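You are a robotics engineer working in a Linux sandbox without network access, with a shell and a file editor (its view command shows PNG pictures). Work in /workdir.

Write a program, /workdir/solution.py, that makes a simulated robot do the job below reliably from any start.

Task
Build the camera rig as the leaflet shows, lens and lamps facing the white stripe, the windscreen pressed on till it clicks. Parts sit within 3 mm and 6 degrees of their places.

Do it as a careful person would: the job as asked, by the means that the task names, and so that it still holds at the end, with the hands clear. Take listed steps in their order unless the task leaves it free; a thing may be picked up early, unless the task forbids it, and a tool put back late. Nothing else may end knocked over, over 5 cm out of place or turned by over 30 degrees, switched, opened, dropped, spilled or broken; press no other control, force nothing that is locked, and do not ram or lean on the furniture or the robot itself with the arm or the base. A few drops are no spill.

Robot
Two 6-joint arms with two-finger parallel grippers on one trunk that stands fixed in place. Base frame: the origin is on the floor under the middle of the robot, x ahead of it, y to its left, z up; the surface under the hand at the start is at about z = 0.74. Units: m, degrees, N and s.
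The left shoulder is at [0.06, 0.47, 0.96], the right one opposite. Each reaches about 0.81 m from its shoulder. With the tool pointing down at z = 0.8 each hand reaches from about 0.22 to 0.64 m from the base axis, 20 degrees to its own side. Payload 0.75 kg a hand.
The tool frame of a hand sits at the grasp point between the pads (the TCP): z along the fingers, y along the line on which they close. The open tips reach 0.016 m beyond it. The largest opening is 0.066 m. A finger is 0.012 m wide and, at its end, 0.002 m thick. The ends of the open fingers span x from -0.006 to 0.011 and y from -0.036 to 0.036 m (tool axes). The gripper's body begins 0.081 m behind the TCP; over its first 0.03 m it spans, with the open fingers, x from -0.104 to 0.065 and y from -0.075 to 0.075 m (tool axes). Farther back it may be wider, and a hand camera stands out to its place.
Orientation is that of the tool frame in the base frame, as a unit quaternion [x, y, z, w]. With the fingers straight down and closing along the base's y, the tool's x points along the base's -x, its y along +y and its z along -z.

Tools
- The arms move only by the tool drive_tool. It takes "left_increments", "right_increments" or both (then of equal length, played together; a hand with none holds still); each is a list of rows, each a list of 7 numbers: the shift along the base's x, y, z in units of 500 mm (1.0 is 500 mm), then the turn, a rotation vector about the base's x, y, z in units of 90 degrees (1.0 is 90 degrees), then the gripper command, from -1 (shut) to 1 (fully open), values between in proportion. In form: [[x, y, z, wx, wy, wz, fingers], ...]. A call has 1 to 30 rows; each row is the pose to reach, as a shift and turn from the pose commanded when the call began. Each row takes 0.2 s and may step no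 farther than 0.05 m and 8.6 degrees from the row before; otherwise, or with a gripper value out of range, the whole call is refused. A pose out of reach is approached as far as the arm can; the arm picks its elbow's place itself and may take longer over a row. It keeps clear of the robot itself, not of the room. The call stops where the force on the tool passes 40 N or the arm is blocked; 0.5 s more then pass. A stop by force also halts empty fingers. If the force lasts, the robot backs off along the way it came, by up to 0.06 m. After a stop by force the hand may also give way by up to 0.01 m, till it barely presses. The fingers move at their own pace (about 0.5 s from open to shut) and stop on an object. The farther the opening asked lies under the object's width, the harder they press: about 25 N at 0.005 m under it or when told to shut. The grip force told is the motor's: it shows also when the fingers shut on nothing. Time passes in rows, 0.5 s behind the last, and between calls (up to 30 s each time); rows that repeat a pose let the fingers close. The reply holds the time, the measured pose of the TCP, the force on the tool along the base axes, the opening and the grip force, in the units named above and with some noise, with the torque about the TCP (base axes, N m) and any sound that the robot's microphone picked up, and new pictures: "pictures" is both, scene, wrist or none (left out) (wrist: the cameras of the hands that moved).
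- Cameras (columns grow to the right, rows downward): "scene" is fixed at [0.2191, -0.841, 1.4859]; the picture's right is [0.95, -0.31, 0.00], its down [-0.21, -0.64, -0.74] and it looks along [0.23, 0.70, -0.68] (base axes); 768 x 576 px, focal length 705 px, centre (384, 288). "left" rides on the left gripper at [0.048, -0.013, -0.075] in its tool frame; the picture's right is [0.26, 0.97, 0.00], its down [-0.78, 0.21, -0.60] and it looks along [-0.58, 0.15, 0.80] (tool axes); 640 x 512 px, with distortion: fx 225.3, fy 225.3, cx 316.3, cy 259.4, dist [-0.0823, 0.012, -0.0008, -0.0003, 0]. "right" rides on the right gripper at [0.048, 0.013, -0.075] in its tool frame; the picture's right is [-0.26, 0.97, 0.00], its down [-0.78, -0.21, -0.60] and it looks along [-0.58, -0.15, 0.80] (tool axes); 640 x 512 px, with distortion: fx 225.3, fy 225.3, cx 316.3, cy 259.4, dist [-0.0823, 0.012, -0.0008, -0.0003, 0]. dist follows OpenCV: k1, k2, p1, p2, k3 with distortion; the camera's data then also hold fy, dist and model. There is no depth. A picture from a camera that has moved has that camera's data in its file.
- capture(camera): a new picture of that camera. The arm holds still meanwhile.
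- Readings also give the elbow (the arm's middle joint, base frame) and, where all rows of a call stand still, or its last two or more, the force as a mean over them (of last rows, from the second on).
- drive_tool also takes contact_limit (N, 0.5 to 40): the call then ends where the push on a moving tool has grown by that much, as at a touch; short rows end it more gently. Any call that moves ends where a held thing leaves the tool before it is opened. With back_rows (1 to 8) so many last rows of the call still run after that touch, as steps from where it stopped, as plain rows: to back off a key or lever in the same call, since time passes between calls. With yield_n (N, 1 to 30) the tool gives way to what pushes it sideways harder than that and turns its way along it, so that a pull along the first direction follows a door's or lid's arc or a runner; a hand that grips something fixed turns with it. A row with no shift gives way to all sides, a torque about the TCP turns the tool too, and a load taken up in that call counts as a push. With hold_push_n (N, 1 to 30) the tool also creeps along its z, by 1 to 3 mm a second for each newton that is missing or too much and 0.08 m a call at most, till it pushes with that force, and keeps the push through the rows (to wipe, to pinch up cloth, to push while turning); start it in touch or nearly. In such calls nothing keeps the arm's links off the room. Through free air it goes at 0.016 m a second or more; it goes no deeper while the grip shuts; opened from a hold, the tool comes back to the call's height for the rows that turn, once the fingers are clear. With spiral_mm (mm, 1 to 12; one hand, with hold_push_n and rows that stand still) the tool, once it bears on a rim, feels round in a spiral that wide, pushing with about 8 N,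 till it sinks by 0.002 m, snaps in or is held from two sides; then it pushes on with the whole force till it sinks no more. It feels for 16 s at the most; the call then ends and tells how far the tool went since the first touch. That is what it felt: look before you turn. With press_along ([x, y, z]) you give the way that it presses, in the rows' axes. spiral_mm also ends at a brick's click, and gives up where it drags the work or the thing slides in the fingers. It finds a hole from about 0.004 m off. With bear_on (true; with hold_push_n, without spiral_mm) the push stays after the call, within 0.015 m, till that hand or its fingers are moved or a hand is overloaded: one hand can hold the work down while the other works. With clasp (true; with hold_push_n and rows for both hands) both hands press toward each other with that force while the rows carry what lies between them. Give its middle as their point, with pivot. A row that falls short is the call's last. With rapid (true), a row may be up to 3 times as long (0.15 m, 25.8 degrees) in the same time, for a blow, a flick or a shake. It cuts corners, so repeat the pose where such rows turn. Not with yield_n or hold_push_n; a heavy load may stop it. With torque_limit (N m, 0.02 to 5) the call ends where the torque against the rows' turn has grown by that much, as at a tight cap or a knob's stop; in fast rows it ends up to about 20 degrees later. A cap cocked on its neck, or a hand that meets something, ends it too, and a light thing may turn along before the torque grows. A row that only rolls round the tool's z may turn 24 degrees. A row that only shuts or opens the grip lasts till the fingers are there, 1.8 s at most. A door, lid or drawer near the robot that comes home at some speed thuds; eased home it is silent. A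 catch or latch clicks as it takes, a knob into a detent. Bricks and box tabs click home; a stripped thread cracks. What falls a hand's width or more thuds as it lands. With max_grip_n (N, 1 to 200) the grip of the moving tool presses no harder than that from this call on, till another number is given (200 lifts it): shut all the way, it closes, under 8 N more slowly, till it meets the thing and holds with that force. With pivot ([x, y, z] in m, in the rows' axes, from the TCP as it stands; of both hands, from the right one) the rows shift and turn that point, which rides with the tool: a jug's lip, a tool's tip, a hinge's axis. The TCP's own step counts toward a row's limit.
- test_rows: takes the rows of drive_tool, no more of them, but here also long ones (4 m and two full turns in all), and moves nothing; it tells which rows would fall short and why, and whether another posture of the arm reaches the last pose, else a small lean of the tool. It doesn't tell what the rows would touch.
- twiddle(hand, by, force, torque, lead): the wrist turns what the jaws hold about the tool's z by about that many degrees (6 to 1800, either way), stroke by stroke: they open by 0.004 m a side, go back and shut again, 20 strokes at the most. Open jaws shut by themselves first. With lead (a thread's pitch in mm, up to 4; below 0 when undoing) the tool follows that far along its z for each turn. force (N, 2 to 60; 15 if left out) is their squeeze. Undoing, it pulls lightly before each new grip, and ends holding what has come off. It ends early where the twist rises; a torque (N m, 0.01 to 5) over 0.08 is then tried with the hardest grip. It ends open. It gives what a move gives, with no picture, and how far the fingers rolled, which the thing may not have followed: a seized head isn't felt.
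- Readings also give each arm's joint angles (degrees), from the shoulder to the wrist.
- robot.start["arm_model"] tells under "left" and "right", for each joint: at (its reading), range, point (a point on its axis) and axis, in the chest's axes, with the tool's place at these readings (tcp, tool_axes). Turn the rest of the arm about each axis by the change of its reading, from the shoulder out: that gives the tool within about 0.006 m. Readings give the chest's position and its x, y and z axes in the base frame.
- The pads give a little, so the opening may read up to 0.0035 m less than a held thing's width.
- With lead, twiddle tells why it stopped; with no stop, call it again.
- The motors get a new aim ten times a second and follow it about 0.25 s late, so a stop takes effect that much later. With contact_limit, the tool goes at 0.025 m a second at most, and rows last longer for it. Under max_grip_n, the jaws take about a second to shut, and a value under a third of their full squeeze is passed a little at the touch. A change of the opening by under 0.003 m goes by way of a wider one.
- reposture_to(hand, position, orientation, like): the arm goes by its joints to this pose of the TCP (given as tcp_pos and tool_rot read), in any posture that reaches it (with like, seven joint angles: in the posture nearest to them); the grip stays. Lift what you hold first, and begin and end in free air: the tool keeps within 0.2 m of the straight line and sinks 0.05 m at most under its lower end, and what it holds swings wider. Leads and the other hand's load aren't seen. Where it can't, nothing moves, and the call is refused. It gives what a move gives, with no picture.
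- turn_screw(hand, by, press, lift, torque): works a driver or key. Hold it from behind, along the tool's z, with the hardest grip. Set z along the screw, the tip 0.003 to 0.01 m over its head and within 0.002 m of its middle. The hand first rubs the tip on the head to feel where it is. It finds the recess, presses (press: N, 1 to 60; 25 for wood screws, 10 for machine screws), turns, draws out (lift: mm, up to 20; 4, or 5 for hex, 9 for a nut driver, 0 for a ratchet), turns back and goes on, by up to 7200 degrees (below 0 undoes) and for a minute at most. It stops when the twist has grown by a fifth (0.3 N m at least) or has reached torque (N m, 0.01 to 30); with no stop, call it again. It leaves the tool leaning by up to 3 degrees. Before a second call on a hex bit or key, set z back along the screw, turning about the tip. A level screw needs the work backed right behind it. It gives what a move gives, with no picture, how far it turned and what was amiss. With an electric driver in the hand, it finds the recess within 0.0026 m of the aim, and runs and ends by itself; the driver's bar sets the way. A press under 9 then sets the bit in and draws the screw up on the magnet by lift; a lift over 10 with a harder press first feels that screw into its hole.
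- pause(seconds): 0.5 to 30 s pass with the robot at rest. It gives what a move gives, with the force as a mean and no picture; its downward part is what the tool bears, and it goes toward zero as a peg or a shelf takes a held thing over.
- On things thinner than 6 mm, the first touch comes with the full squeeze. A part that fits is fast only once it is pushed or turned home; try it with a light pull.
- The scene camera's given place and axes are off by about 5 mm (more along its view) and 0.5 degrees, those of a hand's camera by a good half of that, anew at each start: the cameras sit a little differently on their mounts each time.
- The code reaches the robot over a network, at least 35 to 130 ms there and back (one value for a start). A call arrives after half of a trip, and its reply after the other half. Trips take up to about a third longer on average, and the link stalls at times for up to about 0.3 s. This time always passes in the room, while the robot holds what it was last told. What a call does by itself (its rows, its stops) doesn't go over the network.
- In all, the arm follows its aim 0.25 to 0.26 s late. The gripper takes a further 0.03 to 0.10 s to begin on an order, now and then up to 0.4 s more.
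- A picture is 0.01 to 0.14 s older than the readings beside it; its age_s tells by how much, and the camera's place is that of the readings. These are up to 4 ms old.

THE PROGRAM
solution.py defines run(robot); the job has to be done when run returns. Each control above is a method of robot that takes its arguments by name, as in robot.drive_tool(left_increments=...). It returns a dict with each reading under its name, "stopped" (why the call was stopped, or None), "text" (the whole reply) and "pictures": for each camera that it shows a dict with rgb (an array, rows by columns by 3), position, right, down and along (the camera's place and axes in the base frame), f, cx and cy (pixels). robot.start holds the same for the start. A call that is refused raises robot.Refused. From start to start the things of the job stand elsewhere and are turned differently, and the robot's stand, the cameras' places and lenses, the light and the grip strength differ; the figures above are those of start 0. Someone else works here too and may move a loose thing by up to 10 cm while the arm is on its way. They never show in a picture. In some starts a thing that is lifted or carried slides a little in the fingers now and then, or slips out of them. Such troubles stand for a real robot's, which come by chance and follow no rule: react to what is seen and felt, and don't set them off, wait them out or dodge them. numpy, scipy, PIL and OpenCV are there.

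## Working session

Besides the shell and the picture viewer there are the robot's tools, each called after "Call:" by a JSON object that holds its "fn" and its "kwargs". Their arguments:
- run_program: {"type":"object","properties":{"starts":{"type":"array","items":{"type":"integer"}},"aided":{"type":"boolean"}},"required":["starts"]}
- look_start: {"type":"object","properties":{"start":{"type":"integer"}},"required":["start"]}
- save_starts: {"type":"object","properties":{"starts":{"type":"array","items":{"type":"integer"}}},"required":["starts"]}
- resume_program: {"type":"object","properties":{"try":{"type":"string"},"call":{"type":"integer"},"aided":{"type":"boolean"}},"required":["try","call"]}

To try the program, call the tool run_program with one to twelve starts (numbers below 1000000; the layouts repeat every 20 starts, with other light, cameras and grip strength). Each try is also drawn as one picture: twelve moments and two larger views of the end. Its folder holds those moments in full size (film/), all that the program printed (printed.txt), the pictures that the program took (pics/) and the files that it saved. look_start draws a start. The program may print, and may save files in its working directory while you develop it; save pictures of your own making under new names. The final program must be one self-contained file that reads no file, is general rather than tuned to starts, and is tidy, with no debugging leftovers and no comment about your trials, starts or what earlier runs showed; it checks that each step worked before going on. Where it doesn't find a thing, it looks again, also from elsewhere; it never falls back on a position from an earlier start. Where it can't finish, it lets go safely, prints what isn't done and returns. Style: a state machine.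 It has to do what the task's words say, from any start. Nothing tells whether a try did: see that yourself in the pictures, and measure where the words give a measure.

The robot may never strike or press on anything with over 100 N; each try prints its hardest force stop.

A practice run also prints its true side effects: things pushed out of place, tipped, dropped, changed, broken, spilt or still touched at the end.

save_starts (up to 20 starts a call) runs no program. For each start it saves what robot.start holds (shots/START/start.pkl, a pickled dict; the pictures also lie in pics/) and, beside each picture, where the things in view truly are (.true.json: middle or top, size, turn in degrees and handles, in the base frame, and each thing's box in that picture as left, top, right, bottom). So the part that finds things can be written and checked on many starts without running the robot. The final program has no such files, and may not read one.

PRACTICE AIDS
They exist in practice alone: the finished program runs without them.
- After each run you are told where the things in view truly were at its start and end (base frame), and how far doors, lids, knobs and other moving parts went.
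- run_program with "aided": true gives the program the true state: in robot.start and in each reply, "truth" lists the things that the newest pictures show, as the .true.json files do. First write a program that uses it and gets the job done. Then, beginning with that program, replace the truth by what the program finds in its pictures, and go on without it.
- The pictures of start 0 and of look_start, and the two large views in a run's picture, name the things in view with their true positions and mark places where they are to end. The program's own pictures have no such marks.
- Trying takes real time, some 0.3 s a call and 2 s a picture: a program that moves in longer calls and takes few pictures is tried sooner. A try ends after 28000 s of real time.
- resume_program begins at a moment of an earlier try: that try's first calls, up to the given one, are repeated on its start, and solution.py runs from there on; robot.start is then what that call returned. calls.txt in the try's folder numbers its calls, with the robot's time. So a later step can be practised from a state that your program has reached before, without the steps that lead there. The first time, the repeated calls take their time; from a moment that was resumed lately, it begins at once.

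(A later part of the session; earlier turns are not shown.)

```bash
cd /workdir && ls && cat src/a_geometry.py
```

```text
camT.pkl
devlog.py
exp1.py
exp2.py
exp3.py
exp4.py
exp_common.py
fing.py
fit0.py
fit1.pkl
fit1.py
fit2.py
kin.py
ld.py
mont.py
o1.py
o2.py
pics
runs
shapes0.py
shots
solution.py
src
start0
v
vis0.py
"""Builds the camera rig of the leaflet with two arms.

Every thing on the table has a wire model. One Kalman filter fits these models to the edges in
the pictures and learns at the same time how the hands and cameras differ from their readings.
A planner picks the hand and grasp for each part, with a stop on the table where one grasp won't
do. A state machine fetches, fits and checks the parts in the leaflet's order.
"""
import itertools
from dataclasses import dataclass

import cv2
import numpy as np
from scipy.spatial import ConvexHull
from scipy.spatial.transform import Rotation

MM = 1e-3
DEG = np.pi / 180
TABLE_Z = 0.74
UP = np.array([0.0, 0.0, 1.0])
HANDS = ("left", "right")


# ---------------------------------------------------------------- poses

def turn(vector):
    return Rotation.from_rotvec(vector).as_matrix()


def axis_turn(axis, angle):
    """Rotation matrices about a coordinate axis; the angle may be an array."""
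    angle = np.asarray(angle, float)
    R = np.zeros(angle.shape + (3, 3))
    i, j = (axis + 1) % 3, (axis + 2) % 3
    R[..., axis, axis] = 1
    R[..., i, i] = R[..., j, j] = np.cos(angle)
    R[..., j, i] = np.sin(angle)
    R[..., i, j] = -R[..., j, i]
    return R


def rot_x(angle):
    return axis_turn(0, angle)


def rot_y(angle):
    return axis_turn(1, angle)


def rot_z(angle):
    return axis_turn(2, angle)


def pose(R=np.eye(3), p=(0.0, 0.0, 0.0)):
    p = np.asarray(p, float)
    T = np.zeros(np.broadcast_shapes(R.shape[:-2], p.shape[:-1]) + (4, 4))
    T[..., :3, :3], T[..., :3, 3], T[..., 3, 3] = R, p, 1
    return T


def inv(T):
    R = np.swapaxes(T[..., :3, :3], -1, -2)
    return pose(R, -(R @ T[..., :3, 3:])[..., 0])


def apply(T, points):
    return points @ T[:3, :3].T + T[:3, 3]


def shifted(T, shift):
    return pose(T[..., :3, :3], T[..., :3, 3] + shift)


def nudge(T, twist):
    """T shifted by twist[:3] and turned about its own origin by twist[3:]."""
    return pose(turn(twist[3:]) @ T[:3, :3], T[:3, 3] + twist[:3])


def gap(A, B):
    """The twist that nudges B to A."""
    return np.r_[A[:3, 3] - B[:3, 3], Rotation.from_matrix(A[:3, :3] @ B[:3, :3].T).as_rotvec()]


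def lever(R, origin):
    """Maps a twist about origin, in the axes R, to a twist about the base frame's origin."""
    M = np.zeros((6, 6))
    M[:3, :3] = M[3:, 3:] = R
    M[:3, 3:] = np.cross(origin, R.T).T
    return M


def unit(v):
    return v / np.maximum(np.linalg.norm(v, axis=-1, keepdims=True), 1e-12)


def norm(v):
    return np.linalg.norm(v, axis=-1)


def spread(*sigmas):
    """Six standard deviations, three in mm and three in degrees, in SI units."""
    values = np.repeat(sigmas, 3) if len(sigmas) == 2 else np.array(sigmas, float)
    return values * np.repeat([MM, DEG], 3)


def aimed(heading, tilt):
    """The tool's rotation with the fingers leaning from straight down toward a heading."""
    return rot_z(heading) @ rot_y(np.pi - np.asarray(tilt))


# ---------------------------------------------------------------- arm kinematics

UPPER_ARM = np.array([0.0595, 0.0, 0.3])
FOREARM = 0.3
HAND_LENGTH = 0.1998
JOINT_LOW = np.array([-175, -104, 2, -175, -105, -175]) * DEG
JOINT_HIGH = np.array([175, 70, 178, 175, 126, 175]) * DEG


class Chain:
    """Kinematics of one arm. Joint vectors and poses may be stacked."""

    def __init__(self, shoulder, sign):
        self.shoulder, self.sign = np.array(shoulder, float), sign

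    def frames(self, q):
        """Elbow, wrist, tool pose and the six joint axes."""
        s = self.sign
        waist = rot_z(s * q[..., 0])
        upper = waist @ rot_y(q[..., 1])
        fore = upper @ rot_y(q[..., 2])
        rolled = fore @ rot_z(s * q[..., 3])
        R = rolled @ rot_y(q[..., 4]) @ rot_z(s * q[..., 5])
        elbow = self.shoulder + upper @ UPPER_ARM
        wrist = elbow + fore[..., 2] * FOREARM
        axes = [s * waist[..., 2], waist[..., 1], waist[..., 1], s * fore[..., 2], rolled[..., 1], s * R[..., 2]]
        return elbow, wrist, pose(R, wrist + R[..., 2] * HAND_LENGTH), np.stack(axes, -2)

    def forward(self, q):
        return self.frames(q)[2]

    def jacobian(self, q):
        """Twist about the TCP per joint."""
        elbow, wrist, T, axes = self.frames(q)
        pivots = np.array([self.shoulder, self.shoulder, elbow, wrist, wrist, wrist])
        return np.r_[np.cross(axes, T[:3, 3] - pivots).T, axes.T]

    def weight_torque(self, q):
        """Rough torque of the arm's own weight on each joint."""
        elbow, wrist, T, axes = self.frames(q)
        pivots = np.array([self.shoulder, self.shoulder, elbow, wrist, wrist, wrist])
        links = ((0.8, (self.shoulder + elbow) / 2, 2), (0.7, (elbow + wrist) / 2, 3),
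                 (1.0, wrist + T[:3, :3] @ [-0.01, 0, 0.09], 6))
        return sum((np.cross(centre - pivots, -9.81 * mass * UP) * axes).sum(1) * (np.arange(6) < joints)
                   for mass, centre, joints in links)

    def inverse(self, T):
        """Joint angles with the elbow up; NaN where the pose is out of reach."""
        w = T[..., :3, 3] - T[..., :3, 2] * HAND_LENGTH - self.shoulder
        upper, offset = norm(UPPER_ARM), np.arctan2(UPPER_ARM[0], UPPER_ARM[2])
        cosine = (norm(w) ** 2 - upper ** 2 - FOREARM ** 2) / (2 * upper * FOREARM)
        cosine = np.where(np.abs(cosine) <= 1, cosine, np.nan)
        bend = np.arccos(cosine)
        waist = np.arctan2(w[..., 1], w[..., 0])
        shoulder = (np.arctan2(norm(w[..., :2]), w[..., 2]) - offset
                    - np.arctan2(FOREARM * np.sin(bend), upper + FOREARM * cosine))
        M = np.swapaxes(rot_z(waist) @ rot_y(shoulder + bend + offset), -1, -2) @ T[..., :3, :3]
        return np.stack([self.sign * waist, shoulder, bend + offset,
                         self.sign * np.arctan2(M[..., 1, 2], M[..., 0, 2]),
                         np.arccos(M[..., 2, 2].clip(-1, 1)),
                         self.sign * np.arctan2(M[..., 2, 1], -M[..., 2, 0])], -1)

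    @staticmethod
    def leeway(q):
        """Smallest distance of a joint from its limit or from a singular posture."""
        low = np.maximum(JOINT_LOW, np.array([-60, -80, 20, -130, 8, -175]) * DEG)
        high = np.minimum(JOINT_HIGH, np.array([120, 70, 160, 130, 126, 175]) * DEG)
        return np.nan_to_num(np.minimum(q - low, high - q).min(-1), nan=-1.0)
```

```bash
cd /workdir && cat src/b_shapes.py && cat solution.py
```

```text
# ---------------------------------------------------------------- models of the things (mm)

def rect(width, depth, z, x=0.0, y=0.0):
    return np.array([[x + i * width / 2, y + j * depth / 2, z] for i, j in ((-1, -1), (1, -1), (1, 1), (-1, 1))])


def ring(radius, z, x=0.0, y=0.0, corners=20):
    angles = np.arange(corners) * 2 * np.pi / corners
    return np.c_[x + radius * np.cos(angles), y + radius * np.sin(angles), np.full(corners, z)]


def upright(points):
    """A flat outline stood up to face along y."""
    return points[:, [0, 2, 1]]


class Shape:
    """A thing made of convex solids and pockets. Its foot is at z = 0 and its front faces -y."""

    def __init__(self, symmetry=1):
        self.symmetry = symmetry        # turns about z that leave it the same; 0 for a round thing
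        self.edges = np.zeros((0, 2, 3))
        self.solids, self.tubes, self.boxes = [], [], []
        self.spots, self.tones = np.zeros((0, 3)), np.zeros(0, int)
        self.templates = {}

    def lines(self, starts, ends):
        self.edges = np.r_[self.edges, np.stack([starts, ends], 1) * MM]
        return self

    def outline(self, points):
        return self.lines(points, np.roll(points, -1, 0))

    def solid(self, points, sign=1):
        self.solids.append((np.unique(ConvexHull(points * MM).equations.round(7), axis=0), sign))
        if sign > 0:
            self.boxes.append(np.array([points.min(0), points.max(0)]) * MM)
        return self

    def spot(self, points, tone):
        self.spots = np.r_[self.spots, np.reshape(points, (-1, 3)) * MM]
        self.tones = np.r_[self.tones, np.full(len(self.spots) - len(self.tones), TONES.index(tone))]
        return self

    def patch(self, corners, tone, margin=0.0):
        """Colour samples on a quadrilateral; they replace those that lay there."""
        if margin:
            inside = ((self.spots > (corners.min(0) - margin) * MM) & (self.spots < (corners.max(0) + margin) * MM))
            self.spots, self.tones = self.spots[~inside.all(1)], self.tones[~inside.all(1)]
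        if tone:
            sides = corners[[1, 3]] - corners[0]
            a, b = ((np.arange(n) + 0.5) / n for n in np.ceil(np.sqrt(norm(sides)) / 1.8).astype(int))
            self.spot(corners[0] + a[:, None, None] * sides[0] + b[:, None] * sides[1], tone)
        return self

    def decal(self, corners, tone):
        return self.outline(corners).patch(corners, tone, 2.5)

    def box(self, width, depth, z0, z1, tone, bevel=0.0, x=0.0, y=0.0):
        """A box; a bevel pulls the visible edges in."""
        low, high = rect(width, depth, z0, x, y), rect(width, depth, z1, x, y)
        self.solid(np.r_[rect(width - 2 * bevel, depth - 2 * bevel, z0 + bevel, x, y),
                         rect(width - 2 * bevel, depth - 2 * bevel, z1 - bevel, x, y)])
        self.boxes[-1] = np.array([low[0], high[2]]) * MM
        for face in [low, high] + [np.array([low[i], low[i - 1], high[i - 1], high[i]]) for i in range(4)]:
            self.patch(face, tone)
        low, high = (rect(width - 2 * bevel, depth - 2 * bevel, z, x, y) for z in (z0 + bevel, z1 - bevel))
        return self.outline(low).outline(high).lines(low, high)

    def pocket(self, width, depth, floor, top, x=0.0, y=0.0, chamfer=1.0, tone=None):
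        throat = rect(width, depth, top - chamfer, x, y)
        mouth = rect(width + 2 * chamfer, depth + 2 * chamfer, top, x, y)
        self.solid(np.r_[rect(width, depth, floor, x, y), throat], -1).outline(throat)
        if chamfer:
            self.solid(np.r_[throat, mouth], -1).outline(mouth)
        return self.patch(mouth, tone, 1.0)

    def tube(self, low, high, tone):
        """A cylinder or cone between two rings."""
        centres = low.mean(0), high.mean(0)
        self.tubes.append(tuple(v * MM for v in (*centres, norm(low[0] - centres[0]), norm(high[0] - centres[1]))))
        self.spot([low[::2] * t + high[::2] * (1 - t) for t in (0.25, 0.5, 0.75)], tone)
        self.spot([(end[::5] + end.mean(0)) / 2 for end in (low, high)], tone)
        return self.outline(low).outline(high).solid(np.r_[low, high])

    @property
    def bounds(self):
        boxes = np.array(self.boxes)
        return boxes[:, 0].min(0), boxes[:, 1].max(0)

    @property
    def centre(self):
        return np.mean(self.bounds, 0)

    @property
    def radius(self):
        low, high = self.bounds
        return norm(high - low) / 2

    def edges_from(self, eye):
        """Fixed edges and the outlines of the round surfaces as seen from the eye."""
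        edges = [self.edges]
        for a, b, radius_a, radius_b in self.tubes:
            axis = unit(b - a)
            radial = (eye - a) - axis * ((eye - a) @ axis)
            cosine = min(radius_a / max(norm(radial), 1e-9), 0.99)
            for side in (1, -1):
                n = unit(radial) * cosine + side * np.cross(axis, unit(radial)) * np.sqrt(1 - cosine ** 2)
                edges.append([[a + n * radius_a, b + n * radius_b]])
        return np.concatenate(edges)

    def hides(self, eye, points, depth=0.5 * MM):
        """Whether the sight lines to the points run through the thing."""
        rays, through = points - eye, np.zeros(len(points))
        for planes, sign in self.solids:
            slope = rays @ planes[:, :3].T
            slope[np.abs(slope) < 1e-12] = 1e-12
            t = -(planes[:, :3] @ eye + planes[:, 3]) / slope
            enter, leave = np.where(slope < 0, t, 0).max(1), np.where(slope > 0, t, 1).min(1)
            through += sign * (leave.clip(None, 1) - enter.clip(0)).clip(0)
        return through * norm(rays) > depth

    def edge_samples(self, eye, spacing):
        """Visible points on the edges, an angle `spacing` apart, and the edges' directions."""
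        edges = self.edges_from(eye)
        along = edges[:, 1] - edges[:, 0]
        counts = np.ceil(norm(along) / norm(edges.mean(1) - eye) / spacing).astype(int).clip(1, 70)
        which = np.repeat(np.arange(len(edges)), counts)
        t = (np.arange(len(which)) - np.repeat(np.cumsum(counts) - counts, counts) + 0.5) / counts[which]
        points, along = edges[which, 0] + along[which] * t[:, None], unit(along)[which]
        keep = ~self.hides(eye, points) & (norm(np.cross(along, unit(points - eye))) > 0.2)
        return points[keep], along[keep]


TONES = ("dark", "grey", "white", "red", "blue", "green", "amber", "orange", "wood", "pale")


def rack(side):
    shape = Shape().box(170, 122, 0, 18, "wood")
    shape.pocket(19, 19, 6, 18, 50 * side, 36, 0).pocket(70, 5, 6, 18, -40 * side, 36, 0)
    if side > 0:
        shape.outline(ring(11, 18, 60, -34.5))
        return shape.pocket(35, 17.5, 6, 18, 5, -34.5, 0).pocket(35, 17.5, 6, 18, -55, -34.5, 0)
    shape.pocket(24, 12, 6, 18, -58.5, -34.5, 0)
    return shape.pocket(30, 17, 6, 18, 0, -34.5, 0).pocket(35, 17, 6, 18, 58, -34.5, 0)


def make_shapes():
    base = Shape().box(340, 120, 0, 22, "dark", 0.2).decal(rect(330, 10, 22.1, 0, -52), "white")
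    base.pocket(50.8, 38.8, 14, 22).pocket(28.8, 14.8, 10, 22, 85, -30)
    base.pocket(16.8, 16.8, 4, 22, -135).pocket(16.8, 16.8, 4, 22, 135)

    camera = Shape().box(118, 42, 0, 66, "dark", 0.2)
    camera.tube(upright(ring(23.4, -21, 0, 35)), upright(ring(23.4, -51, 0, 35)), "dark")
    camera.pocket(33.8, 15.8, 36, 66, 36).pocket(18.8, 18.8, 52, 66).pocket(22.8, 10.8, 44, 66, -40)

    lamp = Shape().box(80, 36, 18, 74, "dark", 0.1).box(31.4, 31.4, 0, 18, "dark")
    lamp.pocket(33.8, 15.8, 40, 74, 0, 5).pocket(68.8, 3.8, 24, 74, 0, -11.3)
    lamp.outline(upright(rect(60, 36, -18.05, 0, 49))).patch(upright(rect(60, 36, -18.05, 0, 49)), None, 1.0)

    holder = Shape(4).box(28, 28, 14, 34, "grey", 0.1).box(18, 18, 0, 14, "grey")
    holder.outline(ring(10.4, 33)).solid(np.r_[ring(10.4, 18), ring(11.4, 34)], -1).patch(rect(18, 18, 34), None, 2.0)

    remote = Shape(2).box(28, 14, 0, 56, "white", 0.7)
    for y in (-7.1, 7.1):
        remote.outline(upright(ring(6.8, y, 0, 41, 12))).patch(upright(rect(14, 14, y, 0, 41)), None, 2.0)
        remote.patch(upright(rect(9, 9, y, 0, 41)), "red")

    return {
        "base": base, "camera": camera, "lamp": lamp, "holder": holder, "remote": remote,
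        "left rack": rack(1), "right rack": rack(-1),
        "riser": Shape(2).box(50, 38, 0, 25, "red", 0.1).patch(rect(30, 18, 25), None, 2.0)
                         .box(30, 18, 25, 36, "pale", 0.3),
        "battery": Shape(2).box(33, 15, 0, 48, "blue", 0.4).decal(rect(24.3, 8.2, 47.8), "white"),
        "drive": Shape(2).box(22, 10, 0, 44, "orange", 0.4),
        "microphone": Shape(0).tube(ring(9.9, 0), ring(9.9, 46), "pale").tube(ring(9.9, 46), ring(9.8, 63.5), "dark"),
        "windscreen": Shape(0).tube(ring(18, 0), ring(18, 33), "green").tube(ring(18, 33), ring(11, 40), "green"),
        "pole": Shape(4).box(16, 16, 0, 85, "pale", 0.35),
        "filter": Shape(2).box(68, 3, 0, 54, "amber").box(29.5, 6, 54, 70, "amber", 0.15),
    }


SHAPES = make_shapes()

# What stands in the racks: kind and the place of its foot.
RACK_STOCK = {"left rack": (("pole", (50, 36, 6)), ("filter", (-40, 36, 6))),
              "right rack": (("pole", (-50, 36, 6)), ("filter", (40, 36, 6)), ("drive", (-58.5, -34.5, 6)))}
LOOSE_STOCK = {"camera": 1, "lamp": 2, "riser": 1, "windscreen": 1, "battery": 3,
               "holder": 1, "microphone": 1, "remote": 1}

# A finger in the tool's axes with its pad at y = 0: two convex hulls, and its sharp edges.
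FINGER_HULLS = (
    np.array([[-2, -0.5, 17], [12, -0.5, 17], [-2, 3, 17], [12, 3, 17],
              [-13, 3, -42], [23, 3, -42], [-13, 22, -42], [19, 22, -42]]) * MM,
    np.array([[-13, 3, -42], [23, 3, -42], [28, 4, -48], [30, 5, -57], [22, 6, -75], [-19, 6, -62], [-19, 6, -75],
              [23, 24, -42], [28, 25, -48], [30, 26, -57], [20, 33, -75], [-15, 33, -75]]) * MM)
FINGER_EDGES = np.array([[[11, 0, 14.5], [1, 0, 14.5]], [[1, 0, 14.5], [-12, 5.5, -42]],
                         [[11, 1.5, 14.5], [16, 15, -20]]])
import numpy as np
from scipy.spatial.transform import Rotation as Rot
def Rz(a): c,s=np.cos(a),np.sin(a); return np.array([[c,-s,0],[s,c,0],[0,0,1.]])
def Ry(a): c,s=np.cos(a),np.sin(a); return np.array([[c,0,s],[0,1.,0],[-s,0,c]])
def Rx(a): c,s=np.cos(a),np.sin(a); return np.array([[1.,0,0],[0,c,-s],[0,s,c]])
SH={'left':np.array([.06,.47,.96]),'right':np.array([.06,-.47,.96])}
SG={'left':-1,'right':1}
LO=np.radians([-175,-104,2,-175,-105,-175]);HI=np.radians([175,70,178,175,126,175])
def fk(h,q):
    s=SG[h];R=Rz(s*q[0])@Ry(q[1]);e=SH[h]+R@[.0595,0,.3];R=R@Ry(q[2]);w=e+R@[0,0,.3]
    R=R@Rz(s*q[3])@Ry(q[4])@Rz(s*q[5]);return w+R[:,2]*.1998,R
def ik(h,p,R):
    s=SG[h];w=p-R[:,2]*.1998-SH[h];d=np.linalg.norm(w);L1=np.hypot(.0595,.3);off=np.arctan2(.0595,.3)
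    c=(d*d-L1*L1-.09)/(2*L1*.3)
    if abs(c)>1: return None
    b=np.arccos(c);a1=np.arctan2(w[1],w[0]);t=np.arctan2(np.hypot(w[0],w[1]),w[2])
    q2=t-np.arctan2(.3*np.sin(b),L1+.3*c)-off;q3=b+off
    M=(Rz(a1)@Ry(q2+q3)).T@R
    q5=np.arccos(M[2,2]);a4=np.arctan2(M[1,2],M[0,2]);a6=np.arctan2(M[2,1],-M[2,0])
    return np.array([s*a1,q2,q3,s*a4,q5,s*a6])
class Logged:
    def __init__(self, robot):
        import time
        self._r = robot; self.Refused = robot.Refused; self.start = robot.start; self.log = []; self.count = {}; self._t = time.time()
        self._add('start', {}, robot.start)
    def _add(self, name, kw, r):
        import time
        d = dict(r); d['pictures'] = {}
        for c, p in (r.get('pictures') or {}).items():
            d['pictures'][c] = {k: v for k, v in p.items() if k != 'rgb'}
            d['pictures'][c]['n'] = self.count[c] = self.count.get(c, -1) + 1
            p['n'] = self.count[c]
        self.log.append(dict(call=name, kw=kw, reply=d, t=time.time() - self._t))
    def note(self, **kw):
        self.log.append(dict(call='note', **kw))
    def save(self):
        import pickle
        pickle.dump(self.log, open('log.pkl', 'wb'))
    def __getattr__(self, name):
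        def f(**kw):
            r = getattr(self._r, name)(**kw); self._add(name, kw, r); return r
        return f
class A:
    def __init__(s, robot, h):
        s.r = robot; s.h = h; s.last = robot.start
        s.q = s.meas(); s.g = 1
        s.p, s.R = fk(h, s.q)
    def meas(s): return np.radians(np.delete(s.last[s.h+'_joint angles'], 2))
    def play(s, qs, **kw):
        rows = []
        for q in qs:
            p, R = fk(s.h, q)
            rows.append([*((p-s.p)/.5), *(Rot.from_matrix(R@s.R.T).as_rotvec()/(np.pi/2)), s.g])
        s.last = s.r.drive_tool(**{s.h+'_increments': [[float(x) for x in r] for r in rows]}, **kw)
        s.q = np.array(qs[-1]); s.p, s.R = p, R
        s.r.note(h=s.h, qcmd=s.q)
        return s.last
    def goq(s, q, **kw):
        n = 1
        while True:
            qs = [s.q+(q-s.q)*k/n for k in range(n+1)]
            P = [fk(s.h, x) for x in qs]
            if all(np.linalg.norm(a[0]-b[0]) < .04 and Rot.from_matrix(a[1]@b[1].T).magnitude() < .14 for a, b in zip(P, P[1:])): break
            n += 1
        qs = qs[1:]+[q]*2
        while len(qs) > 18:
            s.play(qs[:15]); qs = qs[15:]
        return s.play(qs, **kw)
def tool(az, tilt, flip=False):
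    R = Rz(np.radians(az))@Ry(np.radians(180-tilt))
    return R@Rz(np.pi) if flip else R
def okq(q): return q is not None and (q > LO+.05).all() and (q < HI-.05).all() and q[4] > .2 and q[2] > .4
def run(robot):
    robot = Logged(robot)
    try: go(robot)
    finally: robot.save()
def go(robot):
    arms = {h: A(robot, h) for h in ('left', 'right')}
    for a in arms.values(): a.R = tool(0, 0)
    for k, (x,y,z,az,t) in enumerate([(.30,.50,1.05,0,10),(.48,.30,.95,25,-30),(.37,.18,.94,-20,-17),(.41,.26,.96,-22,17),(.56,.20,.95,-7,33)]):
        goal = {h: (np.array([x, -SG[h]*y, z]), tool(-SG[h]*az, t)) for h in arms}
        n = int(max(max(np.linalg.norm(goal[h][0]-a.p)/.045, Rot.from_matrix(goal[h][1]@a.R.T).magnitude()/.14) for h, a in arms.items()))+1
        kw = {}
        for h, a in arms.items():
            d = np.r_[(goal[h][0]-a.p)/.5, Rot.from_matrix(goal[h][1]@a.R.T).as_rotvec()/(np.pi/2)]
            kw[h+'_increments'] = [[*map(float, d*min(i, n)/n), 1] for i in range(1, n+2)]
            a.p, a.R = goal[h]
        robot.drive_tool(**kw, pictures='both' if k == 0 else 'wrist')
```

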